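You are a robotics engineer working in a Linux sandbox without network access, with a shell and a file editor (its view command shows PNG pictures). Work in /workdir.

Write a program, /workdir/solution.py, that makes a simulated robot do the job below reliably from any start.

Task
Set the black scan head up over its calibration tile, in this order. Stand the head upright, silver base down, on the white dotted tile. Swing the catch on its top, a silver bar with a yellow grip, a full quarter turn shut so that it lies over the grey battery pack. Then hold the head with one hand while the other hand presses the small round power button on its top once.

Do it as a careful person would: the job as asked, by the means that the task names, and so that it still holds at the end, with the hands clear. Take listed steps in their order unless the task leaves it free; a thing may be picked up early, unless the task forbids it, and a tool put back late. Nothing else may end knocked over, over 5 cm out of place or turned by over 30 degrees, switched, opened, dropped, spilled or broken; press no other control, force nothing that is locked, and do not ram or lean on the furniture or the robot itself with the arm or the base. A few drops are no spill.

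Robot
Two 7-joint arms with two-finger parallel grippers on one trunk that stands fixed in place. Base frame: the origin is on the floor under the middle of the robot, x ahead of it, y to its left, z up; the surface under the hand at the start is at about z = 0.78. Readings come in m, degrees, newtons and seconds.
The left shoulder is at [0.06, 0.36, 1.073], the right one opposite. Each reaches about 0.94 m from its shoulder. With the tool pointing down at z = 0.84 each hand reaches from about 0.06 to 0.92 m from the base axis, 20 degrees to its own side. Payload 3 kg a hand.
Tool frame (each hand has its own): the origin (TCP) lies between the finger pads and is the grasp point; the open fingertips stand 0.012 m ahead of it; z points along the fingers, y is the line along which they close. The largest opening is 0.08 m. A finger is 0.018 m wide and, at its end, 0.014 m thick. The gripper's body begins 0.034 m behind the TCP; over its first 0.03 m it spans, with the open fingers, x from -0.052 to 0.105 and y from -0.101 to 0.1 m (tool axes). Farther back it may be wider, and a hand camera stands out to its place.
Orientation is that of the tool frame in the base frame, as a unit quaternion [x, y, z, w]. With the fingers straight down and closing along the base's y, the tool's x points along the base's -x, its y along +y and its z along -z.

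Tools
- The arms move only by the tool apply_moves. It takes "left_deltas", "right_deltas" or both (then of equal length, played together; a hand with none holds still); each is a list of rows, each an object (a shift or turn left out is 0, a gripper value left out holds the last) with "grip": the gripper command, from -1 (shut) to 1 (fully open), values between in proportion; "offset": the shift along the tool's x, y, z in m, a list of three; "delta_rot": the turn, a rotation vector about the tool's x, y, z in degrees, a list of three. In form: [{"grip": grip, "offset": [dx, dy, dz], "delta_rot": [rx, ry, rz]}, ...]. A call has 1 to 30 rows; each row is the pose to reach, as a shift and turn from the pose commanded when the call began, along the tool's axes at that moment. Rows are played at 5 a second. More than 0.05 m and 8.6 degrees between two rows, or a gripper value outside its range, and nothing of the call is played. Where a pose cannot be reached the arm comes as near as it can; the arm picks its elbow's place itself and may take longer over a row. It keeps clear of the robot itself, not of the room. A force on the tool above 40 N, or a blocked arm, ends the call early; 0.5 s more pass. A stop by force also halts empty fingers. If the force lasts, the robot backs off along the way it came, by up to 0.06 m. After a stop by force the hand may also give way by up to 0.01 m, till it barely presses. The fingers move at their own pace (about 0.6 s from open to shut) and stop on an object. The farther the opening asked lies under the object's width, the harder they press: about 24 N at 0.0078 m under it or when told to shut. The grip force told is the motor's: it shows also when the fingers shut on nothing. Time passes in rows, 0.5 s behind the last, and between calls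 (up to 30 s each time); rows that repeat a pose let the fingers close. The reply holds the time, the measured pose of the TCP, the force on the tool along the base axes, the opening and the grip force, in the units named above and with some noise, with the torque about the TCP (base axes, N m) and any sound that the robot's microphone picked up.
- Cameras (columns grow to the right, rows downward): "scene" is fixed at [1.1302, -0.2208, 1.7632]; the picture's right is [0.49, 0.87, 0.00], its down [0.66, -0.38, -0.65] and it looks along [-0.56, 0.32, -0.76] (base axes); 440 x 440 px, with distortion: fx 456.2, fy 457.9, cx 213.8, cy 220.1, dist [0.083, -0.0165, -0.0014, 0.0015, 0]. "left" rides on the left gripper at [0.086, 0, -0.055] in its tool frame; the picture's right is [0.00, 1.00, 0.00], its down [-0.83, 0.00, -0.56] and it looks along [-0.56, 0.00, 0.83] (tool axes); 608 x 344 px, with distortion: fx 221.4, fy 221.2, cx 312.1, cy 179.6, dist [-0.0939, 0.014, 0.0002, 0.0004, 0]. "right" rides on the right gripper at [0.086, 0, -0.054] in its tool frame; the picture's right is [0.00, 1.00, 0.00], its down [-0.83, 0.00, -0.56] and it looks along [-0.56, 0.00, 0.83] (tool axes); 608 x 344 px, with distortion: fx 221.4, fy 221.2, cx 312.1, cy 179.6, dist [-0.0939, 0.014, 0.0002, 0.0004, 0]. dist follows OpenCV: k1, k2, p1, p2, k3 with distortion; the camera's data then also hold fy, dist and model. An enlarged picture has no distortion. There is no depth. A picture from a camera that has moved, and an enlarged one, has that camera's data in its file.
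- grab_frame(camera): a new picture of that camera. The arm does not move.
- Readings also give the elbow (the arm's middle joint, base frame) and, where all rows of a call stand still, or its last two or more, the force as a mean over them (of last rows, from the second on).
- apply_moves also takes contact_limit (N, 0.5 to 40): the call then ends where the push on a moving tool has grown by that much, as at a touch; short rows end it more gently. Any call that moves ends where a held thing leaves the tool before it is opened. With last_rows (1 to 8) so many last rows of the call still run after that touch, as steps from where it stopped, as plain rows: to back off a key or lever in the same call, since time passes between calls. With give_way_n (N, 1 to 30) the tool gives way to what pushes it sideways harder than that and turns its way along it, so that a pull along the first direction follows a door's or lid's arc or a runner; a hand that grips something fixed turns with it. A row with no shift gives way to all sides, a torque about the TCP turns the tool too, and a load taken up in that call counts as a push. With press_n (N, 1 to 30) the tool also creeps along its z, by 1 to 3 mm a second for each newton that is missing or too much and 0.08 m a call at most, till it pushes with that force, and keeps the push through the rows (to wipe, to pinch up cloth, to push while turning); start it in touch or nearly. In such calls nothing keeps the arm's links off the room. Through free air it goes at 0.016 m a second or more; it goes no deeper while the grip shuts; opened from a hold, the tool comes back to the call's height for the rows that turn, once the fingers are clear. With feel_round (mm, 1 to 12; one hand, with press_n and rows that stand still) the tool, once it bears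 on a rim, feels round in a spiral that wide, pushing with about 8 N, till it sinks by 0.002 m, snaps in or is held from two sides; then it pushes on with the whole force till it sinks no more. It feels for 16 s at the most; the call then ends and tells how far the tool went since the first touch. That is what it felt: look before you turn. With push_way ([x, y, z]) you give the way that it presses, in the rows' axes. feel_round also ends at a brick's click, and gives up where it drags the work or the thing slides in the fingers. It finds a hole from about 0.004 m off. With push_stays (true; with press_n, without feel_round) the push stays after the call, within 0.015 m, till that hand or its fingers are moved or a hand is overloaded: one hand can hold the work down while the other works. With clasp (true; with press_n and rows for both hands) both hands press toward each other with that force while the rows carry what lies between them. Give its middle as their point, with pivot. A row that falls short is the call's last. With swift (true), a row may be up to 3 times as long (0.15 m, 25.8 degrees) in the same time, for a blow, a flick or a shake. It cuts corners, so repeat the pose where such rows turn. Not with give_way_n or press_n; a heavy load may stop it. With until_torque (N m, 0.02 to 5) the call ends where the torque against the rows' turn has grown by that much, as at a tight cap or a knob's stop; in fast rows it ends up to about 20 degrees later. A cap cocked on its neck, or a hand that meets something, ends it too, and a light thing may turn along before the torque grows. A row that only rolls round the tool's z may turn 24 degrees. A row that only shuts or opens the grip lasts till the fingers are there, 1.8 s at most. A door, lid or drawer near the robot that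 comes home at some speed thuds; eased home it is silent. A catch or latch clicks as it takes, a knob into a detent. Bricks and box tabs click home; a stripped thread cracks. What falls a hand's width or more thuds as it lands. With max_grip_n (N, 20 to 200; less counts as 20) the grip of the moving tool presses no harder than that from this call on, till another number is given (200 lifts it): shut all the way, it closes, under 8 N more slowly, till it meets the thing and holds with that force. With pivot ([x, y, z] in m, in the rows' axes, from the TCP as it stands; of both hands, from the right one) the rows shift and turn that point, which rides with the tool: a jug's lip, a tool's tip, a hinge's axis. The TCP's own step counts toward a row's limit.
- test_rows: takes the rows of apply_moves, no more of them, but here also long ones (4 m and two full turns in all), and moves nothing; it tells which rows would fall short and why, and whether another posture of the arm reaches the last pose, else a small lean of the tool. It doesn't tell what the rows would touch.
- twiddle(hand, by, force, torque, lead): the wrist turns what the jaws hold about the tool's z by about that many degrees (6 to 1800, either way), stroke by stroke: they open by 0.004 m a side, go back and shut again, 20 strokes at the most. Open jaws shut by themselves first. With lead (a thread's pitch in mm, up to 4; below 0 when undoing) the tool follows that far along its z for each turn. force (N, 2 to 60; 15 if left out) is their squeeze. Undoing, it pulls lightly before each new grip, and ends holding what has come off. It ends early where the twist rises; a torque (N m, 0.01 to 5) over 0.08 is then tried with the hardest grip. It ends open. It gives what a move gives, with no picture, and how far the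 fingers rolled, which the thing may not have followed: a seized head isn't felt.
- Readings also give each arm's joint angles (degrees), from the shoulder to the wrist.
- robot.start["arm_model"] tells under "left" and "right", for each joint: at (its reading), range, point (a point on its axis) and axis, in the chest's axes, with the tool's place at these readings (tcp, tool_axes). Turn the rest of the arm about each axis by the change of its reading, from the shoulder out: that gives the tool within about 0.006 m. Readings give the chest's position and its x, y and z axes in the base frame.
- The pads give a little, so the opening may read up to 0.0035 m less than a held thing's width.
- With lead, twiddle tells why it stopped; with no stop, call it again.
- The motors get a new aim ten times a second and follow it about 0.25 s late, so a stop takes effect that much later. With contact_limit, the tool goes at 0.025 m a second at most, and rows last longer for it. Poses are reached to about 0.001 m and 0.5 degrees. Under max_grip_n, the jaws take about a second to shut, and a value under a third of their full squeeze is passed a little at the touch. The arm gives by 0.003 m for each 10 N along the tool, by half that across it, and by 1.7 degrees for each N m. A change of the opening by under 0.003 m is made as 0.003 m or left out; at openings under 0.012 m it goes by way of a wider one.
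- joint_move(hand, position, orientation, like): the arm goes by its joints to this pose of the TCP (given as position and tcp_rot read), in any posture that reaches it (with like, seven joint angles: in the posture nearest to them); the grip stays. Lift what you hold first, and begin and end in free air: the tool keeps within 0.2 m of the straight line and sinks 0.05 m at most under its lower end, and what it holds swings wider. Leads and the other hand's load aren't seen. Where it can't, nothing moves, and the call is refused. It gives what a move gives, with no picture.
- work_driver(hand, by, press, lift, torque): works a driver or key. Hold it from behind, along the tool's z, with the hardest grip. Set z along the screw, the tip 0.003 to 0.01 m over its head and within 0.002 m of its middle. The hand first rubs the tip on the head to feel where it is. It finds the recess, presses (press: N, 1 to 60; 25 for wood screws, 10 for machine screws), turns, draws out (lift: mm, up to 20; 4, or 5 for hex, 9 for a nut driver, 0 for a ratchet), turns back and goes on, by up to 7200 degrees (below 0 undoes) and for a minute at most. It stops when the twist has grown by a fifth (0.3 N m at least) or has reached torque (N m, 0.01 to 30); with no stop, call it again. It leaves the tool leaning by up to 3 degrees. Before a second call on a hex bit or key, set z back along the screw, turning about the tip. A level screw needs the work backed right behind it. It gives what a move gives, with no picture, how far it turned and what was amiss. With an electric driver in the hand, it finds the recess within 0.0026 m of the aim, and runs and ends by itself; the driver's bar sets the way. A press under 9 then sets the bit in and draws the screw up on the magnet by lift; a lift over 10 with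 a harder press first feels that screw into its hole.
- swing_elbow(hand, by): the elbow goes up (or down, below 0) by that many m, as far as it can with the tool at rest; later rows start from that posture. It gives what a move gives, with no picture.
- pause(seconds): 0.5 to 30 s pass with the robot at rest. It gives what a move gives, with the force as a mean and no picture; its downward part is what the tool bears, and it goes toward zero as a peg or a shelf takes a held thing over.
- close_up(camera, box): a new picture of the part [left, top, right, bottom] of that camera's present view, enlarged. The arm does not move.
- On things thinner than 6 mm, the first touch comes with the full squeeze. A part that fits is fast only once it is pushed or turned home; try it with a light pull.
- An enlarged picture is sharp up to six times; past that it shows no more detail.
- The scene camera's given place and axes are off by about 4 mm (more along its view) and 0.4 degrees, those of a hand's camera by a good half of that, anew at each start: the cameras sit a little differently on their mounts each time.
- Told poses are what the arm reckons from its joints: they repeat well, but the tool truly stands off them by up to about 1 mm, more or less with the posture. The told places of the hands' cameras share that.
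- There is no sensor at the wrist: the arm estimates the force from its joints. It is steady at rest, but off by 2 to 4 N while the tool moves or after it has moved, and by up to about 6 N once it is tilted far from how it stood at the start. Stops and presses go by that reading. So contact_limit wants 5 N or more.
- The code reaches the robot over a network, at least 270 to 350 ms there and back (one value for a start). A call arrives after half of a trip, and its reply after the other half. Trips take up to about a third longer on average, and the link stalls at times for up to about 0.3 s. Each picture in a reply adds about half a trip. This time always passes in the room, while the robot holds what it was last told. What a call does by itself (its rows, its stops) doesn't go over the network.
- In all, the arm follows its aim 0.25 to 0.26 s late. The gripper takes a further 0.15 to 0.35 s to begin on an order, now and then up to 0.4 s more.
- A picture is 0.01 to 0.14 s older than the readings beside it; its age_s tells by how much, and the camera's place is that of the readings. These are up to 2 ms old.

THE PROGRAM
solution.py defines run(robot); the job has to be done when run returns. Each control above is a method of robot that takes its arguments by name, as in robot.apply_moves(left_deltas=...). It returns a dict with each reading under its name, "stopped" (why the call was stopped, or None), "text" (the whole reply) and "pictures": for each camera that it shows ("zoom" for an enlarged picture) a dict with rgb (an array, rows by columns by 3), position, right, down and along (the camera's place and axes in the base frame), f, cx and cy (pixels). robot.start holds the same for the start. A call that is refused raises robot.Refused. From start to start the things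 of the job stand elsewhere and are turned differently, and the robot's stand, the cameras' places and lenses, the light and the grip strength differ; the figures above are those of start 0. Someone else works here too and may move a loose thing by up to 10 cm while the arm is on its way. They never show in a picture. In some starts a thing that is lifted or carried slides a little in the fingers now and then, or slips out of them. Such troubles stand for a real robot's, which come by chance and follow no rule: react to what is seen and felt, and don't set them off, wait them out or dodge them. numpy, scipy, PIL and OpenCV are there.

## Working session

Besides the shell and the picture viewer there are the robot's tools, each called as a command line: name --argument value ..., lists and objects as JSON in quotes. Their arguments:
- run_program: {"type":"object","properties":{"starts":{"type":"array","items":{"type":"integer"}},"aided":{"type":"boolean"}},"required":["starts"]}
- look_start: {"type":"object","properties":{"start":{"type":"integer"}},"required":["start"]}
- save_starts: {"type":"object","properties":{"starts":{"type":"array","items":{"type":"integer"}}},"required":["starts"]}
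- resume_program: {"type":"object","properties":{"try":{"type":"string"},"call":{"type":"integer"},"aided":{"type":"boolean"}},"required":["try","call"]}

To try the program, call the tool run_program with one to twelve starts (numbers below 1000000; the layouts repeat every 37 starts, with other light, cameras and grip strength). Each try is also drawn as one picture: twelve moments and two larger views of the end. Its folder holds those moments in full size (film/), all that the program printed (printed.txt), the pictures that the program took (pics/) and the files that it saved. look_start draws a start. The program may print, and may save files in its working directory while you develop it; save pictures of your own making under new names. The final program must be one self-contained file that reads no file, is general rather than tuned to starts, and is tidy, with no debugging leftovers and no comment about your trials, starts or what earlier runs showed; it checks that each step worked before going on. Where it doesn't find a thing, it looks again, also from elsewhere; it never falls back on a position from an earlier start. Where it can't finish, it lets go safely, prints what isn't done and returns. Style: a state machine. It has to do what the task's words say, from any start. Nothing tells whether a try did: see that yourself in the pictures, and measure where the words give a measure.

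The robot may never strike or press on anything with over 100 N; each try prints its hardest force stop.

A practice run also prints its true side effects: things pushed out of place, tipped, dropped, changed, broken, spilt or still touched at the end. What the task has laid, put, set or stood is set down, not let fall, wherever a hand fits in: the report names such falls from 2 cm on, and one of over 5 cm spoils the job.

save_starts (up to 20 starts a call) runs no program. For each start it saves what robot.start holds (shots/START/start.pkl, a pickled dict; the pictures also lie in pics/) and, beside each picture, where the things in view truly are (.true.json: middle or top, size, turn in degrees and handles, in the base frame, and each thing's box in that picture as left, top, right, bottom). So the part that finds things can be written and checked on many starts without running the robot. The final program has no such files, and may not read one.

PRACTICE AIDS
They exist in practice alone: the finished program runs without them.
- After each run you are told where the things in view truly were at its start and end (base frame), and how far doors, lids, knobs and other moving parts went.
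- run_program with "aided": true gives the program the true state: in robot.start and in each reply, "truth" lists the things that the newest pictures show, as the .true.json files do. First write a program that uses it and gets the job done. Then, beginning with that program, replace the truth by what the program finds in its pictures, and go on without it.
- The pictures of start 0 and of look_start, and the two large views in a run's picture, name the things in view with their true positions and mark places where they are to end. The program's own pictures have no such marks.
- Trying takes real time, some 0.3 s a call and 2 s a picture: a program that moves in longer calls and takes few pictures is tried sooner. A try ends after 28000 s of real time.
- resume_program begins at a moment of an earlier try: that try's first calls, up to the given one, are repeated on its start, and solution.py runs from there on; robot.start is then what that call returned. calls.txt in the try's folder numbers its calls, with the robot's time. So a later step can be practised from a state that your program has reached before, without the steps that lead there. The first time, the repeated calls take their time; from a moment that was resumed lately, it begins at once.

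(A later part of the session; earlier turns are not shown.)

run_program --starts '[224,227,242,243,251,254,226,238,245,253,258,225]'

```text
start 224: the program ran to its end; ended at 201 s after 116 calls; force stops 0; side effects: none; picture: runs/032_start224/film.png
truly, at the start (base frame, m): black scan head middle [0.52, 0.064, 0.868], turned -77.0 degrees; calibration tile middle [0.779, 0.351, 0.788], turned -55.0 degrees; pack catch lever middle [0.509, 0.059, 0.964], turned to 90.0 degrees (shut 0.0, open 90.0); scan head power button middle [0.55, 0.02, 0.923], slid to -0.0 (shut 0.0, open 0.002); battery pack middle [0.512, 0.101, 0.939], turned -77.0 degrees
truly, at the end (base frame, m): black scan head middle [0.787, 0.349, 0.884], turned -45.0 degrees; calibration tile middle [0.781, 0.35, 0.788], turned -46.0 degrees; pack catch lever middle [0.779, 0.356, 0.98], turned to 0.0 degrees (shut 0.0, open 90.0); scan head power button middle [0.835, 0.328, 0.939], slid to -0.0 (shut 0.0, open 0.002); battery pack middle [0.76, 0.376, 0.955], turned -45.0 degrees
truly, parts that move: pack catch lever turns from 0 (shut) to 90 (open) degrees: 90 at the start, -0 to 90 on the way, 0 at the end; scan head power button slides from 0 (shut) to 2 (open) mm: -0 at the start, -0 to 1.4 on the way, -0 at the end
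Done: the head stands on the tile
Done: the catch is shut
Done: the power button was pressed
Done: the tile is in its place

start 227: the program ran to its end; ended at 401 s after 205 calls; force stops 0; side effects: none; picture: runs/032_start227/film.png
truly, at the start (base frame, m): black scan head middle [0.646, 0.12, 0.868], turned 85.0 degrees; calibration tile middle [0.938, 0.095, 0.788], turned 136.0 degrees; pack catch lever middle [0.658, 0.12, 0.964], turned to 90.0 degrees (shut 0.0, open 90.0); scan head power button middle [0.631, 0.169, 0.923], slid to -0.0 (shut 0.0, open 0.002); battery pack middle [0.643, 0.082, 0.939], turned 85.0 degrees
truly, at the end (base frame, m): black scan head middle [0.945, 0.099, 0.884], turned 59.0 degrees; calibration tile middle [0.941, 0.095, 0.788], turned 147.0 degrees; pack catch lever middle [0.939, 0.09, 0.98], turned to 0.0 degrees (shut 0.0, open 90.0); scan head power button middle [0.954, 0.151, 0.939], slid to -0.0 (shut 0.0, open 0.002); battery pack middle [0.926, 0.067, 0.956], turned 58.0 degrees
truly, parts that move: pack catch lever turns from 0 (shut) to 90 (open) degrees: 90 at the start, -0 to 90 on the way, 0 at the end; scan head power button slides from 0 (shut) to 2 (open) mm: -0 at the start, -0 to 1.5 on the way, -0 at the end; emergency stop button slides from 0 (shut) to 8 (open) mm: 0 at the start, 0 to 0 on the way, 0 at the end; reset button slides from 0 (shut) to 4 (open) mm: -0 at the start, -0 to -0 on the way, -0 at the end; hatch down button slides from 0 (shut) to 4 (open) mm: -0 at the start, -0 to -0 on the way, -0 at the end; near clamp lever turns from 0 (shut) to 90 (open) degrees: 0 at the start, 0 to 0 on the way, 0 at the end; hatch up button slides from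 0 (shut) to 4 (open) mm: -0 at the start, -0 to -0 on the way, -0 at the end
carry_head: the left hand was stopped: stopped in row 6 (left hand): the held thing left the tool; the commanded pose is now the measured one
drag_tile: the left hand fell short
Done: the head stands on the tile
Done: the catch is shut
Done: the power button was pressed
Done: the tile is in its place

start 242: the program ran to its end; ended at 239 s after 120 calls; force stops 0; side effects: none; picture: runs/032_start242/film.png
truly, at the start (base frame, m): black scan head middle [0.628, -0.065, 0.868], turned 31.0 degrees; calibration tile middle [0.931, -0.084, 0.788], turned -77.0 degrees; pack catch lever middle [0.635, -0.075, 0.964], turned to 90.0 degrees (shut 0.0, open 90.0); scan head power button middle [0.66, -0.024, 0.923], slid to -0.0 (shut 0.0, open 0.002); battery pack middle [0.595, -0.085, 0.939], turned 31.0 degrees
truly, at the end (base frame, m): black scan head middle [0.927, -0.082, 0.884], turned 105.0 degrees; calibration tile middle [0.93, -0.082, 0.788], turned -76.0 degrees; pack catch lever middle [0.93, -0.092, 0.98], turned to 0.0 degrees (shut 0.0, open 90.0); scan head power button middle [0.896, -0.04, 0.939], slid to -0.0 (shut 0.0, open 0.002); battery pack middle [0.937, -0.119, 0.955], turned 105.0 degrees; marker pen middle [0.707, -0.354, 0.789], turned 147.0 degrees; wire brush middle [0.612, -0.407, 0.8], turned 139.0 degrees
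truly, parts that move: pack catch lever turns from 0 (shut) to 90 (open) degrees: 90 at the start, -0 to 90 on the way, 0 at the end; scan head power button slides from 0 (shut) to 2 (open) mm: -0 at the start, -0 to 1.4 on the way, -0 at the end; emergency stop button slides from 0 (shut) to 8 (open) mm: 0 at the start, 0 to 0 on the way, 0 at the end; reset button slides from 0 (shut) to 4 (open) mm: -0 at the start, -0 to -0 on the way, -0 at the end; far clamp lever turns from 0 (shut) to 90 (open) degrees: 0 at the start, 0 to 0 on the way, 0 at the end
Done: the head stands on the tile
Done: the catch is shut
Done: the power button was pressed
Done: the tile is in its place

start 243: the program ran to its end; ended at 174 s after 96 calls; force stops 0; side effects: none; picture: runs/032_start243/film.png
truly, at the start (base frame, m): black scan head middle [0.529, -0.017, 0.868], turned -59.0 degrees; calibration tile middle [0.883, 0.013, 0.788], turned -64.0 degrees; pack catch lever middle [0.519, -0.024, 0.964], turned to 90.0 degrees (shut 0.0, open 90.0); scan head power button middle [0.57, -0.049, 0.923], slid to -0.0 (shut 0.0, open 0.002); battery pack middle [0.509, 0.016, 0.939], turned -59.0 degrees
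truly, at the end (base frame, m): black scan head middle [0.889, 0.015, 0.884], turned -79.0 degrees; calibration tile middle [0.885, 0.015, 0.788], turned -80.0 degrees; pack catch lever middle [0.887, 0.026, 0.98], turned to 0.0 degrees (shut 0.0, open 90.0); scan head power button middle [0.917, -0.029, 0.939], slid to -0.0 (shut 0.0, open 0.002); battery pack middle [0.882, 0.052, 0.955], turned -79.0 degrees
truly, parts that move: pack catch lever turns from 0 (shut) to 90 (open) degrees: 90 at the start, -0 to 90 on the way, 0 at the end; scan head power button slides from 0 (shut) to 2 (open) mm: -0 at the start, -0 to 1.4 on the way, -0 at the end; emergency stop button slides from 0 (shut) to 8 (open) mm: 0 at the start, 0 to 0 on the way, 0 at the end; reset button slides from 0 (shut) to 4 (open) mm: -0 at the start, -0 to -0 on the way, -0 at the end
Done: the head stands on the tile
Done: the catch is shut
Done: the power button was pressed
Done: the tile is in its place

start 251: the program ran to its end; ended at 424 s after 254 calls; force stops 0; side effects: calibration tile was pushed out of place; picture: runs/032_start251/film.png
truly, at the start (base frame, m): black scan head middle [0.383, -0.115, 0.868], turned -142.0 degrees; calibration tile middle [0.921, 0.211, 0.788], turned 48.0 degrees; pack catch lever middle [0.374, -0.106, 0.964], turned to 90.0 degrees (shut 0.0, open 90.0); scan head power button middle [0.357, -0.16, 0.923], slid to -0.0 (shut 0.0, open 0.002); battery pack middle [0.413, -0.092, 0.939], turned -142.0 degrees
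truly, at the end (base frame, m): black scan head middle [0.6, -0.004, 0.868], turned -173.0 degrees; calibration tile middle [0.73, 0.294, 0.788], turned 65.0 degrees; pack catch lever middle [0.611, -0.002, 0.964], turned to 0.0 degrees (shut 0.0, open 90.0); scan head power button middle [0.555, -0.029, 0.923], slid to -0.0 (shut 0.0, open 0.002); battery pack middle [0.638, 0.001, 0.939], turned -173.0 degrees
truly, parts that move: pack catch lever turns from 0 (shut) to 90 (open) degrees: 90 at the start, -0 to 90 on the way, 0 at the end; scan head power button slides from 0 (shut) to 2 (open) mm: -0 at the start, -0 to -0 on the way, -0 at the end; parts scale tare button slides from 0 (shut) to 2 (open) mm: -0 at the start, -0 to -0 on the way, -0 at the end; reset button slides from 0 (shut) to 4 (open) mm: -0 at the start, -0 to -0 on the way, -0 at the end; hatch down button slides from 0 (shut) to 4 (open) mm: -0 at the start, -0 to -0 on the way, -0 at the end
 the left arm cannot go that way: left hand would fall short: row 13, 14, 15, 16, 17, 18, 19, 20 (row 13: joint 2, 7 at its end (1 is at the shoulder); short by 0.006 m and 98.0 degrees; another posture of the arm reaches the last pose)
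carry_head: the left arm cannot go that way: left hand would fall short: row 13, 14, 15, 16, 17, 18, 19, 20 (row 13: joint 2, 7 at its end (1 is at the shoulder); short by 0.006 m and 98.0 degrees; another posture of the arm reaches the last pose)
carry_head: the right hand was stopped: stopped in row 3 (right hand): the held thing left the tool; the commanded pose is now the measured one
carry_head: the left arm cannot go that way: left hand would fall short: row 13, 14, 15, 16, 17, 18, 19, 20 (row 13: joint 2, 7 at its end (1 is at the shoulder); short by 0.007 m and 97.0 degrees; another posture of the arm reaches the last pose)
carry_head: the left arm cannot go that way: left hand would fall short: row 13, 14, 15, 16, 17, 18, 19, 20 (row 13: joint 2, 7 at its end (1 is at the shoulder); short by 0.006 m and 97.0 degrees; another posture of the arm reaches the last pose)
carry_head: the left arm cannot go that way: left hand would fall short: row 13, 14, 15, 16, 17, 18, 19, 20 (row 13: joint 2, 7 at its end (1 is at the shoulder); short by 0.009 m and 94.0 degrees; another posture of the arm reaches the last pose)
carry_head: the left arm cannot go that way: left hand would fall short: row 13, 14, 15, 16, 17, 18, 19, 20 (row 13: joint 2, 7 at its end (1 is at the shoulder); short by 0.009 m and 94.0 degrees; another posture of the arm reaches the last pose)
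carry_head: the left arm cannot go that way: left hand would fall short: row 13, 14, 15, 16, 17, 18, 19, 20 (row 13: joint 2, 7 at its end (1 is at the shoulder); short by 0.009 m and 93.0 degrees; another posture of the arm reaches the last pose)
carry_head: the left arm cannot go that way: left hand would fall short: row 13, 14, 15, 16, 17, 18, 19, 20 (row 13: joint 2, 7 at its end (1 is at the shoulder); short by 0.01 m and 93.0 degrees; another posture of the arm reaches the last pose)
carry_head: the left arm cannot go that way: left hand would fall short: row 13, 14, 15, 16, 17, 18, 19, 20 (row 13: joint 2, 7 at its end (1 is at the shoulder); short by 0.009 m and 94.0 degrees; another posture of the arm reaches the last pose)
NOT done: the head stands on the tile
Done: the catch is shut
NOT done: the power button was pressed
NOT done: the tile is in its place

start 254: the program ran to its end; ended at 263 s after 147 calls; force stops 0; side effects: none; picture: runs/032_start254/film.png
truly, at the start (base frame, m): black scan head middle [0.523, -0.023, 0.868], turned -51.0 degrees; calibration tile middle [0.94, 0.18, 0.788], turned 147.0 degrees; pack catch lever middle [0.515, -0.033, 0.964], turned to 90.0 degrees (shut 0.0, open 90.0); scan head power button middle [0.569, -0.049, 0.923], slid to -0.0 (shut 0.0, open 0.002); battery pack middle [0.499, 0.006, 0.939], turned -51.0 degrees; wire brush middle [0.576, -0.301, 0.8], turned 139.0 degrees
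truly, at the end (base frame, m): black scan head middle [0.943, 0.184, 0.884], turned 68.0 degrees; calibration tile middle [0.941, 0.183, 0.788], turned 157.0 degrees; pack catch lever middle [0.939, 0.174, 0.98], turned to 0.0 degrees (shut 0.0, open 90.0); scan head power button middle [0.944, 0.236, 0.939], slid to -0.0 (shut 0.0, open 0.002); battery pack middle [0.929, 0.149, 0.955], turned 68.0 degrees
truly, parts that move: pack catch lever turns from 0 (shut) to 90 (open) degrees: 90 at the start, -0 to 90 on the way, 0 at the end; scan head power button slides from 0 (shut) to 2 (open) mm: -0 at the start, -0 to 1.4 on the way, -0 at the end; emergency stop button slides from 0 (shut) to 8 (open) mm: 0 at the start, 0 to 0 on the way, 0 at the end
Done: the head stands on the tile
Done: the catch is shut
Done: the power button was pressed
Done: the tile is in its place

start 226: the program ran to its end; ended at 202 s after 110 calls; force stops 0; side effects: none; picture: runs/032_start226/film.png
truly, at the start (base frame, m): black scan head middle [0.769, -0.042, 0.868], turned -14.0 degrees; calibration tile middle [0.882, 0.156, 0.788], turned -65.0 degrees; pack catch lever middle [0.768, -0.055, 0.964], turned to 90.0 degrees (shut 0.0, open 90.0); scan head power button middle [0.821, -0.036, 0.923], slid to -0.0 (shut 0.0, open 0.002)
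truly, at the end (base frame, m): black scan head middle [0.885, 0.158, 0.884], turned -75.0 degrees; calibration tile middle [0.884, 0.157, 0.788], turned -75.0 degrees; pack catch lever middle [0.882, 0.169, 0.98], turned to 0.0 degrees (shut 0.0, open 90.0); scan head power button middle [0.916, 0.116, 0.939], slid to -0.0 (shut 0.0, open 0.002); battery pack middle [0.875, 0.195, 0.955], turned -75.0 degrees
truly, parts that move: pack catch lever turns from 0 (shut) to 90 (open) degrees: 90 at the start, -0 to 90 on the way, 0 at the end; scan head power button slides from 0 (shut) to 2 (open) mm: -0 at the start, -0 to 1.5 on the way, -0 at the end
Done: the head stands on the tile
Done: the catch is shut
Done: the power button was pressed
Done: the tile is in its place

start 238: the program ran to its end; ended at 206 s after 121 calls; force stops 0; side effects: none; picture: runs/032_start238/film.png
truly, at the start (base frame, m): black scan head middle [0.461, -0.078, 0.868], turned 65.0 degrees; calibration tile middle [0.881, 0.273, 0.788], turned -37.0 degrees; pack catch lever middle [0.473, -0.082, 0.964], turned to 90.0 degrees (shut 0.0, open 90.0); scan head power button middle [0.464, -0.026, 0.923], slid to -0.0 (shut 0.0, open 0.002); battery pack middle [0.445, -0.113, 0.939], turned 65.0 degrees
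truly, at the end (base frame, m): black scan head middle [0.883, 0.272, 0.884], turned 127.0 degrees; calibration tile middle [0.882, 0.272, 0.788], turned -53.0 degrees; pack catch lever middle [0.89, 0.263, 0.98], turned to 0.0 degrees (shut 0.0, open 90.0); scan head power button middle [0.839, 0.299, 0.939], slid to -0.0 (shut 0.0, open 0.002); battery pack middle [0.906, 0.241, 0.955], turned 127.0 degrees
truly, parts that move: pack catch lever turns from 0 (shut) to 90 (open) degrees: 90 at the start, -0 to 90 on the way, 0 at the end; scan head power button slides from 0 (shut) to 2 (open) mm: -0 at the start, -0 to 1.4 on the way, -0 at the end
Done: the head stands on the tile
Done: the catch is shut
Done: the power button was pressed
Done: the tile is in its place

start 245: the program ran to its end; ended at 207 s after 112 calls; force stops 0; side effects: none; picture: runs/032_start245/film.png
truly, at the start (base frame, m): black scan head middle [0.634, -0.022, 0.868], turned -7.0 degrees; calibration tile middle [0.865, -0.002, 0.788], turned 130.0 degrees; pack catch lever middle [0.634, -0.035, 0.964], turned to 90.0 degrees (shut 0.0, open 90.0); scan head power button middle [0.685, -0.01, 0.923], slid to -0.0 (shut 0.0, open 0.002); battery pack middle [0.597, -0.017, 0.939], turned -7.0 degrees
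truly, at the end (base frame, m): black scan head middle [0.859, 0.0, 0.884], turned 112.0 degrees; calibration tile middle [0.864, -0.006, 0.788], turned 112.0 degrees; pack catch lever middle [0.864, -0.01, 0.98], turned to 0.0 degrees (shut 0.0, open 90.0); scan head power button middle [0.823, 0.037, 0.939], slid to -0.0 (shut 0.0, open 0.002); battery pack middle [0.874, -0.035, 0.955], turned 112.0 degrees
truly, parts that move: pack catch lever turns from 0 (shut) to 90 (open) degrees: 90 at the start, -0 to 90 on the way, 0 at the end; scan head power button slides from 0 (shut) to 2 (open) mm: -0 at the start, -0 to 1.3 on the way, -0 at the end; emergency stop button slides from 0 (shut) to 8 (open) mm: 0 at the start, 0 to 0 on the way, 0 at the end; reset button slides from 0 (shut) to 4 (open) mm: -0 at the start, -0 to -0 on the way, -0 at the end; hatch down button slides from 0 (shut) to 4 (open) mm: -0 at the start, -0 to -0 on the way, -0 at the end
Done: the head stands on the tile
Done: the catch is shut
Done: the power button was pressed
Done: the tile is in its place

start 253: the program ran to its end; ended at 216 s after 128 calls; force stops 0; side effects: none; picture: runs/032_start253/film.png
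truly, at the start (base frame, m): black scan head middle [0.435, 0.24, 0.868], turned -47.0 degrees; calibration tile middle [0.691, 0.525, 0.788], turned 170.0 degrees; pack catch lever middle [0.427, 0.231, 0.964], turned to 90.0 degrees (shut 0.0, open 90.0); scan head power button middle [0.482, 0.218, 0.923], slid to -0.0 (shut 0.0, open 0.002); battery pack middle [0.409, 0.268, 0.939], turned -47.0 degrees
truly, at the end (base frame, m): black scan head middle [0.695, 0.521, 0.884], turned -25.0 degrees; calibration tile middle [0.691, 0.523, 0.788], turned 153.0 degrees; pack catch lever middle [0.685, 0.525, 0.98], turned to 0.0 degrees (shut 0.0, open 90.0); scan head power button middle [0.747, 0.518, 0.939], slid to -0.0 (shut 0.0, open 0.002); battery pack middle [0.66, 0.536, 0.955], turned -25.0 degrees; marker pen middle [0.75, 0.2, 0.789], turned -168.0 degrees
truly, parts that move: pack catch lever turns from 0 (shut) to 90 (open) degrees: 90 at the start, -0 to 90 on the way, 0 at the end; scan head power button slides from 0 (shut) to 2 (open) mm: -0 at the start, -0 to 1.5 on the way, -0 at the end; emergency stop button slides from 0 (shut) to 8 (open) mm: 0 at the start, 0 to 0 on the way, 0 at the end; reset button slides from 0 (shut) to 4 (open) mm: -0 at the start, -0 to -0 on the way, -0 at the end; far clamp lever turns from 0 (shut) to 90 (open) degrees: 0 at the start, 0 to 0 on the way, 0 at the end
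Done: the head stands on the tile
Done: the catch is shut
Done: the power button was pressed
Done: the tile is in its place

start 258: the program ran to its end; ended at 185 s after 102 calls; force stops 0; side effects: none; picture: runs/032_start258/film.png
truly, at the start (base frame, m): black scan head middle [0.6, 0.034, 0.868], turned 18.0 degrees; calibration tile middle [0.848, -0.112, 0.788], turned -152.0 degrees; pack catch lever middle [0.605, 0.022, 0.964], turned to 90.0 degrees (shut 0.0, open 90.0); scan head power button middle [0.64, 0.067, 0.923], slid to -0.0 (shut 0.0, open 0.002); battery pack middle [0.564, 0.022, 0.939], turned 18.0 degrees; wire brush middle [0.647, -0.371, 0.8], turned 139.0 degrees
truly, at the end (base frame, m): black scan head middle [0.845, -0.112, 0.884], turned 101.0 degrees; calibration tile middle [0.846, -0.114, 0.788], turned -168.0 degrees; pack catch lever middle [0.847, -0.123, 0.98], turned to 0.0 degrees (shut 0.0, open 90.0); scan head power button middle [0.817, -0.068, 0.939], slid to -0.0 (shut 0.0, open 0.002); battery pack middle [0.852, -0.149, 0.955], turned 101.0 degrees; wire brush middle [0.647, -0.371, 0.8], turned 139.0 degrees; marker pen middle [0.742, -0.318, 0.789], turned 147.0 degrees
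truly, parts that move: pack catch lever turns from 0 (shut) to 90 (open) degrees: 90 at the start, -0 to 90 on the way, 0 at the end; scan head power button slides from 0 (shut) to 2 (open) mm: -0 at the start, -0 to 1.5 on the way, -0 at the end
Done: the head stands on the tile
Done: the catch is shut
Done: the power button was pressed
Done: the tile is in its place

start 225: the program ran to its end; ended at 239 s after 124 calls; force stops 0; side effects: none; picture: runs/032_start225/film.png
truly, at the start (base frame, m): black scan head middle [0.387, 0.344, 0.868], turned 60.0 degrees; calibration tile middle [0.527, 0.894, 0.788], turned 179.0 degrees; pack catch lever middle [0.399, 0.339, 0.964], turned to 90.0 degrees (shut 0.0, open 90.0); scan head power button middle [0.395, 0.395, 0.923], slid to -0.0 (shut 0.0, open 0.002); battery pack middle [0.369, 0.311, 0.939], turned 60.0 degrees
truly, at the end (base frame, m): black scan head middle [0.53, 0.892, 0.884], turned 0.0 degrees; calibration tile middle [0.525, 0.893, 0.788], turned 179.0 degrees; pack catch lever middle [0.519, 0.892, 0.98], turned to 0.0 degrees (shut 0.0, open 90.0); scan head power button middle [0.578, 0.911, 0.939], slid to -0.0 (shut 0.0, open 0.002); battery pack middle [0.492, 0.892, 0.955], turned 0.0 degrees
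truly, parts that move: pack catch lever turns from 0 (shut) to 90 (open) degrees: 90 at the start, -0 to 90 on the way, 0 at the end; scan head power button slides from 0 (shut) to 2 (open) mm: -0 at the start, -0 to 1.5 on the way, -0 at the end; emergency stop button slides from 0 (shut) to 8 (open) mm: 0 at the start, 0 to 0 on the way, 0 at the end; far clamp lever turns from 0 (shut) to 90 (open) degrees: 0 at the start, 0 to 0 on the way, 0 at the end; reset button slides from 0 (shut) to 4 (open) mm: -0 at the start, -0 to -0 on the way, -0 at the end; near clamp arm turns from 0 (shut) to 55 (open) degrees: -0.3 at the start, -0.3 to -0.3 on the way, -0.3 at the end; hatch down button slides from 0 (shut) to 4 (open) mm: -0 at the start, -0 to -0 on the way, -0 at the end
Done: the head stands on the tile
Done: the catch is shut
Done: the power button was pressed
Done: the tile is in its place
```

```bash
cd /workdir && cat src/b_z_bench.py src/c_arm.py src/d_plan.py
```

```text
class Bench:
    """A map of where the bench top is bare, from the hands' views; the scene's fills in round the head."""
    CELL = 0.01

    def __init__(self, views, head, tile):
        points = plane(WORK_AREA[0], 0.9, self.CELL, BENCH_Z)
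        to_head, to_tile = (np.linalg.norm(points[..., :2] - frame[:2, 3], axis=-1) for frame in (head, tile))
        votes, shaded = np.zeros(to_head.shape), to_tile < 0.095
        for camera, view in views:
            colours = np.log(view.sample(cv2.medianBlur(view.rgb, 3), points) + 10)
            behind = hidden(points.reshape(-1, 3), view.eye, head, HEAD_HULL + [[-0.025], [0.025]])
            behind = behind.reshape(votes.shape)
            seen = ~np.isnan(colours[..., 0]) & (to_tile > 0.095) & ~behind
            near = seen & (np.minimum(to_head, to_tile) < 0.2)
            if near.sum() < 100:
                continue
            light = np.nan_to_num(colours.mean(-1))
            usual = np.median(colours[near & (light >= np.median(light[near]))], axis=0)
            tint = abs(colours - usual - (light - usual.mean())[..., None]).max(-1)
            streak = light - ndimage.median_filter(light, 7) > 0.18
            bare = ((light - usual.mean() > -0.7) & (ndimage.morphological_gradient(light, 3) < 0.6)
                    & ~ndimage.binary_dilation(seen & (streak | (tint > 0.1))))
            votes += seen * np.where(bare, 1, -0.6) * (1 if camera in HANDS else 0.1 * (to_head < 0.3))
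            shaded |= behind & (camera in HANDS)
        bare = ndimage.median_filter((votes > 0) | ((votes == 0) & shaded), 3)
        blots = ndimage.label(~bare)[0]
        shadow_specks = (np.bincount(blots.ravel())[blots] <= 12) & (to_head < 0.17)
        bare |= shadow_specks
        enclosed = ndimage.distance_transform_edt(ndimage.distance_transform_edt(~bare) < 7) > 8
        self.not_bare, self.things = points[~bare][:, :2], points[~bare & enclosed][:, :2]

    @staticmethod
    def misses(cells, start, end, radius):
        """Whether a disc misses the cells all the way, or comes no nearer to them than where it starts."""
        at_start = gaps_to_line(cells, start, start).min(initial=1) - Bench.CELL / 2
        return bool(gaps_to_line(cells, start, end).min(initial=1) > min(radius, max(at_start, radius / 2)))

    def is_bare(self, start, end, radius):
        return self.misses(self.not_bare, start, end, radius)

    def is_free(self, start, end, radius):
        """Like is_bare, but the disc may pass beyond the bench's edge."""
        return self.misses(self.things, start, end, radius)

# ---------------------------------------------------------------- the arms

# Balls round the gripper and the wrist, as x, y, z and radius in the tool's frame.
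HAND_BALLS = np.array([[0, y, -56, 24] for y in range(-80, 81, 20)] + [[0, y, -80, 30] for y in (-70, -35, 35, 70)]
                      + [[-41, 0, -60, 16], [-41, 0, -78, 16], [92, 0, -71, 23], [55, 0, -88, 15],
                         [0, 0, -125, 48], [0, 0, -170, 52], [0, 0, -220, 57]]) * MM
# Balls round the forearm: the share of the way from elbow to wrist, the shift along the wrist's hinge, the radius.
FOREARM_BALLS = np.array([[0.4, 0, 0.065], [0.7, -0.06, 0.055], [1, 0, 0.06], [1, -0.07, 0.06]])
EASY_POSTURE = np.array([0, 0, 0, 100, 0, 90, 0])
ALOFT_Z = BENCH_Z + 0.38


def crossing(axis):
    """The matrix that gives axis x vector for rows of vectors."""
    x, y, z = axis
    return np.array([[0, z, -y], [-z, 0, x], [y, -x, 0]])


def dots(a, b):
    return np.einsum("...i,...i", a, b)


def spin(axis, angle, vectors):
    """Vectors turned about one axis by angles in radians."""
    along = vectors @ np.outer(axis, axis)
    return along + (vectors - along) * np.cos(angle)[:, None] + vectors @ crossing(axis) * np.sin(angle)[:, None]


def angle_about(axis, a, b):
    return np.arctan2(dots(a @ crossing(axis), b), dots(a, b) - (a @ axis) * (b @ axis))


def two_turns(outer, inner, a, b):
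    """Both pairs of angles about two crossed axes that turn a into b; NaN where there are none."""
    a, b = (np.vstack([vectors, vectors]) for vectors in np.broadcast_arrays(a, b))
    u, v = b @ outer, a @ inner
    with np.errstate(invalid="ignore"):
        w = np.repeat([1, -1], len(a) // 2) * np.sqrt(dots(a, a) - u * u - v * v)
    between = np.column_stack([u, v, w]) @ [outer, inner, inner @ crossing(outer)]
    return angle_about(outer, between, b), angle_about(inner, a, between)


def hand_balls(frame):
    return np.column_stack([placed(frame, HAND_BALLS[:, :3]), HAND_BALLS[:, 3]])


def gap_to_head(balls, head, boxes=HEAD_HULL):
    """The least distance of each set of balls from the head."""
    centres = placed(inverse(head), balls[..., :3])[..., None, :]
    outside = np.maximum(np.maximum(boxes[:, 0] - centres, centres - boxes[:, 1]), 0)
    return (np.linalg.norm(outside, axis=-1).min(-1) - balls[..., 3]).min(-1)


def gap_between(first, second):
    return (np.linalg.norm(first[:, None, :3] - second[:, :3], axis=-1) - first[:, None, 3] - second[:, 3]).min()


@dataclass
class Way:
    """A way through tool poses that an arm can follow; `posture` is how it begins."""
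    hand: str
    poses: list
    cost: float
    posture: np.ndarray
    steps: list
    balls: list
    choice: dict = field(default_factory=dict)

    def balls_at(self, index):
        """The balls round the arm at one of the poses."""
        return self.balls[np.argmin([abs(step - self.poses[index]).max() for step in self.steps])]


class Arm:
    """The kinematics of one arm."""

    def __init__(self, hand, start):
        model = start["arm_model"][hand]
        chest = pose(start["chest position"], np.transpose(start["chest axes"]))
        self.hand = hand
        self.at, self.range = np.array(model["at"]), np.array(model["range"])
        self.points = placed(chest, model["point"])
        self.axes = np.array(model["axis"]) @ chest[:3, :3].T
        self.to_rest = inverse(chest @ pose(model["tcp"], np.transpose(model["tool_axes"])))
        self.shoulder, self.elbow, self.wrist = self.points[[0, 3, 4]]
        self.upper, self.lower = (np.linalg.norm(end - self.elbow) for end in (self.shoulder, self.wrist))
        self.straight = angle_about(self.axes[3], self.wrist - self.elbow, self.elbow - self.shoulder)
        wrist = placed(self.to_rest, self.wrist)
        self.wrist_back, self.wrist_aside = -wrist[2], np.hypot(*wrist[:2])

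    def spare(self, poses):
        """How much reach the arm has to spare at each pose."""
        poses = np.asarray(poses)
        along = poses[..., :3, 2]
        line = poses[..., :3, 3] - self.wrist_back * along - self.shoulder
        ahead = dots(line, along)
        return self.upper + self.lower - np.hypot(ahead, np.sqrt(dots(line, line) - ahead ** 2) - self.wrist_aside)

    def aloft(self, frame):
        """A pose above the given one, from which the arm is free to swing."""
        out = (frame[:3, 3] - self.shoulder) * [1, 1, 0]
        inward = np.clip(np.linalg.norm(out) - 0.62, 0, 0.1)
        return moved(frame, [0, 0, max(ALOFT_Z - frame[2, 3], 0.02)] - inward * unit(bearing(out)))

    def rest(self):
        """The way to a pose high up on the arm's own side."""
        outward = 20 * np.sign(self.shoulder[1])
        return self.way([tool(self.shoulder + 0.32 * unit(outward) + [0, 0, 0.3], outward, 90, False)], [], 0)

    def postures(self, poses, margin):
        """All postures that reach the poses within the joints' ranges, with the last joint in small steps.

        Gives for each the number of its pose, its joint angles, its elbow and the balls round its forearm.
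        """
        axes, middle, half = self.axes, self.range.mean(1), np.ptp(self.range, axis=1) / 2
        motion = np.asarray(poses) @ self.to_rest
        steps = np.radians(np.arange(margin - half[6], half[6] - margin, 3) + middle[6] - self.at[6])
        number, turns = np.repeat(np.arange(len(poses)), len(steps)), np.tile(steps, len(poses))[:, None]

        def readings():
            joints = slice(7 - turns.shape[1], 7)
            return wrap(self.at[joints] + np.degrees(turns) - middle[joints]) + middle[joints]

        def in_range():
            joints = slice(7 - turns.shape[1], 7)
            return (abs(readings() - middle[joints]) <= half[joints] - margin + 1e-6).all(1)

        def from_hand(vector, joints):
            """Where a vector fixed to an earlier link points, given the turns of the joints after it."""
            for joint in joints:
                vector = spin(axes[joint], -turns[:, joint - 7], vector)
            return np.einsum("nij,nj->ni", motion[number, :3, :3], vector)

        up, down = self.shoulder - self.elbow, self.wrist - self.elbow
        shoulder = np.einsum("nji,nj->ni", motion[:, :3, :3], self.shoulder - motion[:, :3, 3])
        line = spin(axes[6], turns[:, 0], shoulder[number] - self.points[6]) + self.points[6] - self.wrist
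        cosine = (dots(line, line) - self.upper ** 2 - self.lower ** 2) / (2 * self.upper * self.lower)
        number, turns, line, cosine = (values[abs(cosine) < 1] for values in (number, turns, line, cosine))
        fourth = self.straight + np.arccos(cosine)
        wrist_turns = two_turns(axes[4], axes[5], line, spin(axes[3], -fourth, up) - down)
        number, turns = np.tile(number, 2), np.column_stack([np.tile(fourth, 2), *wrist_turns, np.tile(turns[:, 0], 2)])
        keep = in_range()
        number, turns = number[keep], turns[keep]

        along, across = from_hand(axes[2], range(3, 7)), from_hand(axes[3], range(3, 7))
        first, second = two_turns(axes[0], axes[1], axes[2], along)
        third = angle_about(axes[2], axes[3], spin(axes[1], -second, spin(axes[0], -first, np.tile(across, (2, 1)))))
        number, turns = np.tile(number, 2), np.column_stack([first, second, third, np.tile(turns, (2, 1))])
        keep = in_range()
        number, turns = number[keep], turns[keep]
        elbows = self.shoulder - from_hand(up, range(3, 7))
        lines = np.stack([from_hand(down, range(4, 7)), from_hand(axes[5], [6])], 1)
        centres = elbows[:, None] + FOREARM_BALLS[:, :2] @ lines
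        return number, readings(), elbows, np.dstack([centres, np.tile(FOREARM_BALLS[:, 2], (len(centres), 1))])

    def reaches(self, poses, care):
        """Whether some posture reaches each of the poses. `care` scales the margins to be kept."""
        return self.spare(poses).min() > 0.012 * care and len(set(self.postures(poses, 8 * care)[0])) == len(poses)

    def way(self, poses, heads, care):
        """The way through the poses from the best first posture, or None.

        From there on the robot moves its joints as little as it can. `heads` are the poses that
        the head takes meanwhile.
        """
        if not self.reaches(poses, care):
            return None
        steps = [poses[0]] + in_steps(poses[0], poses[1:], 0.08, 20)
        number, joints, elbows, forearms = self.postures(steps, 8 * care)
        margins = np.minimum(joints - self.range[:, 0], self.range[:, 1] - joints)
        bend = joints[:, 3] - self.at[3] - np.degrees(self.straight)
        strain = (np.exp(-margins / 15).sum(1) + 2 * np.exp(-bend / 20)
                  + 4 * np.maximum(self.shoulder[2] + 0.1 - elbows[:, 2], 0)
                  + 0.1 * (((joints - EASY_POSTURE) / 90)[:, :5] ** 2).sum(1))
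        lowest = (forearms[..., 2] - forearms[..., 3]).min(1) - BENCH_Z
        tracks, costs = [np.flatnonzero(number == 0)], 0.0
        for k, step in enumerate(steps):
            here = np.flatnonzero(number == k)
            if not len(here):
                return None
            jumps = cdist(joints[tracks[-1]], joints[here])
            now, jump = here[jumps.argmin(1)], jumps.min(1)
            clear = lowest[now] > 0.045 + 0.025 * care
            if heads and lowest[now].min() < 0.23:
                clear &= gap_to_head(forearms[now], min(heads, key=lambda head: apart(head, step))) > 0.01 + 0.01 * care
            costs = costs + np.where(clear & (jump < 55), strain[now] + (jump / 60) ** 2, np.inf)
            tracks.append(now)
            if not np.isfinite(costs.min()):
                return None
        picks = [track[costs.argmin()] for track in tracks[1:]]
        balls = [np.vstack([hand_balls(step), forearms[pick]]) for step, pick in zip(steps, picks)]
        return Way(self.hand, poses, costs.min() / len(steps), joints[picks[0]], steps, balls)

# ---------------------------------------------------------------- ways of doing each step

CARRY_GRIP = tool(np.array([10, 0, 129.5]) * MM, 180, 60, True)
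HIGHEST_GRIP = 142 * MM
CARRY_Z = BENCH_Z + 28 * MM
ABOVE_HEAD = BENCH_Z + 0.235
HOLD_GRIPS = [tool(np.array([-65, 0, 124]) * MM, 0, pitch, True) for pitch in (20, 35, 50)]
HOLD_LOOK = tool(np.array([-110, 0, 225]) * MM, 0, 45, True)
CATCH_GRIPS = [tool(np.array([-6, 0, 195]) * MM, heading, pitch, True)
               for heading in (0, 180) for pitch in (105, 90, 75, 60, 45)]
CATCH_OVERSHOOT = 2.5
NEARLY_SHUT = 12
PUSHER = tool(np.array([-63, 0, 18]) * MM, 0, 57, False)
PUSH_RADIUS = 0.15
LEEWAY, TURN_LEEWAY = 0.036, 15
CAREFUL, FAIR, BOLD = 1.0, 0.6, 0.25


def backed(frame, distance):
    return frame @ pose((0, 0, -distance))


def over(frame):
    """The pose lifted so far that the hand is above a head, wherever that stands."""
    return raised(frame, max(ABOVE_HEAD - frame[2, 3], 0))


def tip_at(point, heading, pitch, camera_up):
    """The tool pose with the lower edge of the fingertips on a point."""
    return tool(point, heading, pitch, camera_up) @ pose(np.array([9 if camera_up else -9, 0, -12]) * MM)


PRESS_POSES = [press for press in (tip_at(BUTTON, heading, pitch, camera_up) for heading in range(90, 271, 30)
                                   for pitch in (80, 60, 42) for camera_up in (True, False))
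               if gap_to_head(hand_balls(press), np.eye(4)) > 6 * MM]


def easiest(ways):
    return min((way for way in ways if way), key=lambda way: way.cost, default=None)


def carry_poses(start, goal, turn):
    """Look, grip, lift and carry, set down, draw back, look."""
    carried = [frame @ CARRY_GRIP for frame in glide(at_height(start, CARRY_Z), at_height(goal, CARRY_Z), turn)]
    return [backed(start @ CARRY_GRIP, 0.12), start @ CARRY_GRIP, *carried, goal @ CARRY_GRIP,
            goal @ moved(CARRY_GRIP, [0.06, 0, 0.035]), backed(goal @ CARRY_GRIP, 0.12)]


def slide_poses(start, goal, grip):
    """Look, come near, grip the pack end, slide the head over the bench, draw back, look."""
    return [*hold_poses(start, grip), *[frame @ grip for frame in glide(start, goal)[1:-1]],
            *hold_poses(goal, grip)[::-1]]


def catch_poses(head, angle, grip):
    """Look, straddle the yellow grip, turn it shut, draw back."""
    turning = [catch_frame(head, part) @ grip for part in np.linspace(angle, -CATCH_OVERSHOOT, 9)]
    return [raised(backed(turning[0], 0.06), 0.04), *turning, raised(backed(turning[-1], 0.06), 0.04)]


def hold_poses(head, grip):
    """Look, come near, grip the pack end."""
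    return [head @ HOLD_LOOK, head @ backed(grip, 0.05), head @ grip]


def press_poses(head, press):
    """Wait, hover, press the button."""
    return [over(head @ backed(press, 0.06)), raised(head @ press, 0.015), raised(head @ press, -0.008)]


def drag_poses(tile, goal, touch):
    """Look, touch the tile, drag it, look."""
    dragged = [frame @ touch for frame in glide(tile, goal)]
    return [over(backed(dragged[0], 0.06)), *dragged, over(backed(dragged[-1], 0.06))]


def curve(turn):
    """Where a pushed tile gets to on the tightest curve that it follows."""
    radius = PUSH_RADIUS * np.sign(turn)
    return level(y=radius, yaw=turn) @ level(y=-radius)


def push_poses(side, length, turn):
    """Look, come down behind a side of the tile, push it straight on and round a curve, draw back, look."""
    behind, track = moved(PUSHER, [-0.03, 0, 0]), [side @ level(length) @ curve(part * turn) for part in (0, 0.5, 1)]
    look = moved(behind, [-0.04, 0, 0])
    return [over(side @ look), raised(side @ behind, 0.03), side @ behind, side @ PUSHER,
            *[frame @ PUSHER for frame in track], raised(track[-1] @ behind, 0.01), over(track[-1] @ look)]


@dataclass
class Plan:
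    """Where the tile and the head are to stand, and the way of the next step toward that."""
    tile: np.ndarray
    head: np.ndarray
    care: float
    cost: float
    way: Way


class Planner:
    """Finds ways for the steps, and a stand for the head at which all of them can be done."""

    def __init__(self, arms, bench):
        self.arms, self.bench = arms, bench
        self.failures = []

    def way(self, hand, poses, heads, care, **choice):
        """A way through the poses that begins and ends aloft, unless its like has failed twice."""
        arm = self.arms[hand]
        poses = [arm.aloft(poses[0]), *poses, arm.aloft(poses[-1])]
        if sum(old.hand == hand and all(abs(old.poses[k] - poses[k]).max() < 0.04 for k in (2, -3))
               for old in self.failures) >= 2:
            return None
        way = arm.way(poses, heads, care)
        if way:
            way.choice = choice
        return way

    def park(self, hand, target, other):
        """A way to a pose from which the hand watches the target, clear of the other hand's way."""
        arm, options = self.arms[hand], []
        for reach, outward, rise in ((0.36, 0, 0.22), (0.3, 5, 0.36), (0.3, 40, 0.36)):
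            position = arm.shoulder + reach * unit(outward * np.sign(arm.shoulder[1])) + [0, 0, rise]
            line = target[:3, 3] - position
            pitch = min(34 + np.degrees(np.arctan2(-line[2], np.hypot(*line[:2]))), 90)
            way = arm.way([tool(position, bearing(line), pitch, False)], [], BOLD)
            if way:
                options.append((min(gap_between(way.balls[0], np.vstack(other.balls)), 0.08), way))
        return best_of(options) if options else None

    def carriers(self, head, care):
        """The hands that can take the head up from a pose, or set it down there."""
        return {hand for hand, arm in self.arms.items()
                if arm.reaches([backed(head @ CARRY_GRIP, 0.12), head @ CARRY_GRIP], care)}

    def can_hold(self, head, care):
        """A quick test of whether one hand reaches the pack end and the other the button."""
        return any(self.arms[presser].spare(head @ PRESS_POSES).max() > 0
                   and any(self.arms[holder].reaches(hold_poses(head, grip), care) for grip in HOLD_GRIPS)
                   for holder, presser in (HANDS, HANDS[::-1]))

    def carry(self, start, goal, care):
        if not self.bench.is_free(start, goal, 0.03 + 0.04 * care):
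            return None
        turn = wrap(yaw_of(goal) - yaw_of(start))
        turns = [turn] if abs(turn) < 100 else [turn, turn - 360 * np.sign(turn)]
        return easiest(self.way(hand, carry_poses(start, goal, turn), glide(start, goal, turn), care,
                                step="carry", goal=goal, turn=turn) for hand in HANDS for turn in turns)

    def slide(self, start, goal, care):
        return easiest(self.way(hand, slide_poses(start, goal, grip), glide(start, goal), care,
                                step="slide", goal=goal, grip=grip) for hand in HANDS for grip in HOLD_GRIPS)

    def catch(self, head, angle, care):
        return easiest(self.way(hand, catch_poses(head, angle, grip), [head], care, grip=grip)
                       for hand in HANDS for grip in CATCH_GRIPS)

    def press(self, head, care):
        """The cost and the ways of the hand that holds and of the hand that presses, or None."""
        pairs = []
        for holder, presser in (HANDS, HANDS[::-1]):
            holds = [self.way(holder, hold_poses(head, grip), [head], care, grip=grip) for grip in HOLD_GRIPS]
            holds = [hold for hold in holds if hold]
            for press in PRESS_POSES if holds else []:
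                way = self.way(presser, press_poses(head, press), [head], care, press=press)
                for hold in holds if way else []:
                    gap = gap_between(hold.balls_at(-2), np.vstack(way.balls))
                    if gap > 0.02 + 0.01 * care:
                        pairs.append((hold.cost + way.cost + 2 * np.exp(-gap / 0.03), hold, way))
        return min(pairs, key=lambda pair: pair[0], default=None)

    def drags(self, tile, goal, care):
        """All ways to drag the tile to a goal, the easiest first."""
        ways = []
        for hand, arm in self.arms.items():
            ahead = bearing(tile[:3, 3] - arm.shoulder) - yaw_of(tile)
            for pitch, short in ((60, 0), (45, 0.025), (35, 0.028)):
                for heading in ahead + np.array([0, -35, 35]):
                    touch = tip_at([0, 0, TILE_HEIGHT] - short * unit(heading), heading, pitch, True)
                    way = self.way(hand, drag_poses(tile, goal, touch), [], care, step="drag", goal=goal, touch=touch)
                    if way:
                        way.cost += (60 - pitch) / 30
                        ways.append(way)
        return sorted(ways, key=lambda way: way.cost)

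    def push(self, tile, home, head, care):
        """A way to push the tile home by a side along which the head lies, or None.

        The tile only runs square to that side; if it lies turned too far, a last curve turns it back.
        """
        twist = wrap(yaw_of(home) - yaw_of(tile))
        turn = twist - np.clip(twist, -TURN_LEEWAY, TURN_LEEWAY)

        def way_home(side):
            return placed(inverse(side), home[:3, 3]) - curve(turn)[:3, 3]

        side = tile @ level(yaw=90 * round(bearing(placed(inverse(tile), home[:3, 3])) / 90))
        if abs(wrap(yaw_of(head) - yaw_of(side) - 90, 180)) > 12 - 8 * care:
            return None
        side = side @ level(yaw=np.clip(bearing(way_home(side)), -4, 4))
        ahead, aside, _ = way_home(side)
        if not self.bench.is_free(side, side @ level(-0.095), 0.04 + 0.012 * care):
            return None
        for short in (0, 0.012, 0.024):
            if np.hypot(short, aside) < LEEWAY - 0.01 * care and ahead > short:
                poses, goal = push_poses(side, ahead - short, turn), side @ level(ahead - short) @ curve(turn)
                way = easiest(self.way(hand, poses, [], care, side=side, goal=goal) for hand in HANDS)
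                if way:
                    way.cost += 30 * short
                    return way
        return None

    def shut_and_push(self, tile, home, head, angle, care):
        """The cost of shutting the catch at a stand and of pushing the tile home, or None."""
        ways = [self.push(tile, home, head, care)] if apart(tile, home) > LEEWAY else []
        if all(ways) and angle > 0:
            ways.append(self.catch(head, angle, care))
        return sum(way.cost for way in ways) if all(ways) else None

    def will_do(self, tile, home, head, angle):
        """Whether the rest of the job can be done where the head now stands."""
        return self.shut_and_push(tile, home, head, angle, BOLD) is not None and bool(self.press(head, BOLD))

    def spots(self, tile, home):
        """Lists of places for the tile, from where it lies to ever farther from home, with their costs."""
        yield 0.0, [tile]
        inward = bearing(sum(arm.shoulder for arm in self.arms.values()) / 2 - home[:3, 3])
        yield 1.0, [moved(home, 0.028 * unit(inward + aside)) for aside in (-50, -25, 0, 25, 50)]
        for cost, turns in ((2.0, (0, -10, 10, -20, 20)), (4.0, (-32, 32, -44, 44))):
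            for length in np.arange(0.06, 0.75, 0.03):
                yield cost + 3 * length, [
                    home @ level(yaw=quarter + turn) @ level(length, yaw=-quarter)
                    for turn in turns for quarter in range(0, 360, 90)
                    if abs(wrap(yaw_of(home) + quarter + turn - inward)) < 70]

    def keep_to(self, plan, head, tile):
        """The plan's next step from how things now stand, or None if that has become too hard."""
        spot = tile if apart(tile, plan.tile) < 0.012 else plan.tile
        goal = spot @ inverse(plan.tile) @ plan.head
        ways = Search(self, head, tile, max(0.6 * plan.care, BOLD)).direct(head, spot, goal)
        return ways and Plan(spot, goal, plan.care, plan.cost, ways[0])

    def aside(self, head, tile):
        """A plan that only carries the head well away from where it stands, or None."""
        for care in (CAREFUL, FAIR, BOLD):
            for effort, stop in Search(self, head, tile, care).stops if self.carriers(head, care) else []:
                way = apart(head, stop) > 0.22 and self.carriers(stop, care) and self.carry(head, stop, care)
                if way:
                    return Plan(tile, stop, care, effort, way)
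        return None

    def choose(self, head, tile, home, angle):
        """The plan with the least moving about and the least strain, or None."""
        for care in (CAREFUL, FAIR, BOLD):
            search, plans, rounds = Search(self, head, tile, care), [], 0
            for cost, spots in self.spots(tile, home):
                if plans and (rounds == 2 or cost + 1 > min(plan.cost for plan in plans)):
                    break
                rounds += bool(plans)
                for plan in islice(search.plans(spots, home, angle), 2):
                    plan.cost += cost
                    plans.append(plan)
            if plans:
                return min(plans, key=lambda plan: plan.cost)
        return None


class Search:
    """The search for ways to bring the head and the tile from where they are to a stand."""

    def __init__(self, planner, head, tile, care):
        self.planner, self.head, self.tile, self.care = planner, head, tile, care
        self.known = {}

    def once(self, method, *poses):
        """What a method of the planner gives for these poses, worked out only the first time."""
        key = (method.__name__, np.array(poses).tobytes())
            self.known[key] = method(*poses, self.care)

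    def direct(self, head, spot, goal):
        """The ways that drag the tile to its spot, if need be, and carry the head onto it; or None."""
        ways = []
        if spot is not self.tile:
            if gap_to_line(head, self.tile, spot) < 0.135 + 0.015 * self.care:
                return None
            ways.append(next((way for way in self.once(self.planner.drags, self.tile, spot)
                              if gap_to_head(np.vstack(way.balls), head) > 0.02 + 0.015 * self.care), None))
        if all(ways):
            ways.append(self.planner.carry(head, goal, self.care))
        return ways if all(ways) else None

    @cached_property
    def stops(self):
        """Free poses at which the head may be put by, the handiest first."""
        head, shifts = self.head, grid(*[np.arange(-300, 301, 60)] * 2)
        places = [level(*(head[:2, 3] + shift), BENCH_Z, yaw_of(head)) for shift in shifts]
        stops = [(apart(head, place) + abs(turn) / 700, place @ level(yaw=turn)) for place in places
                 if self.planner.bench.is_bare(head, place, 0.08) for turn in range(-150, 151, 30)]
        return sorted(stops, key=lambda stop: stop[0])

    def by_stop(self, spot, goal):
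        """The like, with the head first carried or slid to a stop, to be gripped anew there."""
        planner, head, tile = self.planner, self.head, self.tile
        placers = self.once(planner.carriers, goal)
        found = []
        for effort, stop in self.stops:
            if (gap_to_line(stop, tile, spot) < 0.15 or abs(wrap(yaw_of(goal) - yaw_of(stop))) > 120
                    or not placers & self.once(planner.carriers, stop)):
                continue
            first = self.once(planner.carriers, head) and self.once(planner.carry, head, stop)
            if (not first and head[2, 3] < BENCH_Z + 0.005
                    and gap_to_line(tile, head, stop) > min(0.13, apart(head, tile) - 0.005)):
                first = self.once(planner.slide, head, stop)
            rest = first and self.direct(stop, spot, goal)
            if rest:
                found.append((1.0 + effort + first.cost + sum(way.cost for way in rest), first))
            if len(found) == 6:
                break
        return min(found, key=lambda route: route[0], default=None)

    def plans(self, spots, home, angle):
        """Plans for the given places of the tile, from the most promising on."""
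        planner, trials = self.planner, []
        for spot in spots:
            if spot is not self.tile and not planner.bench.is_bare(self.tile, spot, 0.06):
                continue
            for turn in range(0, 360, 15 if apart(spot, home) < LEEWAY else 90):
                goal = spot @ level(z=TILE_HEIGHT, yaw=turn + CATCH_OVERSHOOT)
                if self.once(planner.carriers, goal) and planner.can_hold(goal, self.care):
                    cost = planner.shut_and_push(spot, home, goal, angle, self.care)
                    if cost is not None:
                        ways = self.direct(self.head, spot, goal)
                        route = ways and (sum(way.cost for way in ways), ways[0])
                        trials.append((cost + abs(wrap(yaw_of(spot) - yaw_of(home))) / 50, route, spot, goal))
        for cost, route, spot, goal in sorted(trials, key=lambda trial: trial[0] + (trial[1] or [2])[0]):
            pair = planner.press(goal, self.care)
            route = pair and (route or self.by_stop(spot, goal))
            if route:
                yield Plan(spot, goal, self.care, cost + pair[0] + route[0], route[1])
```

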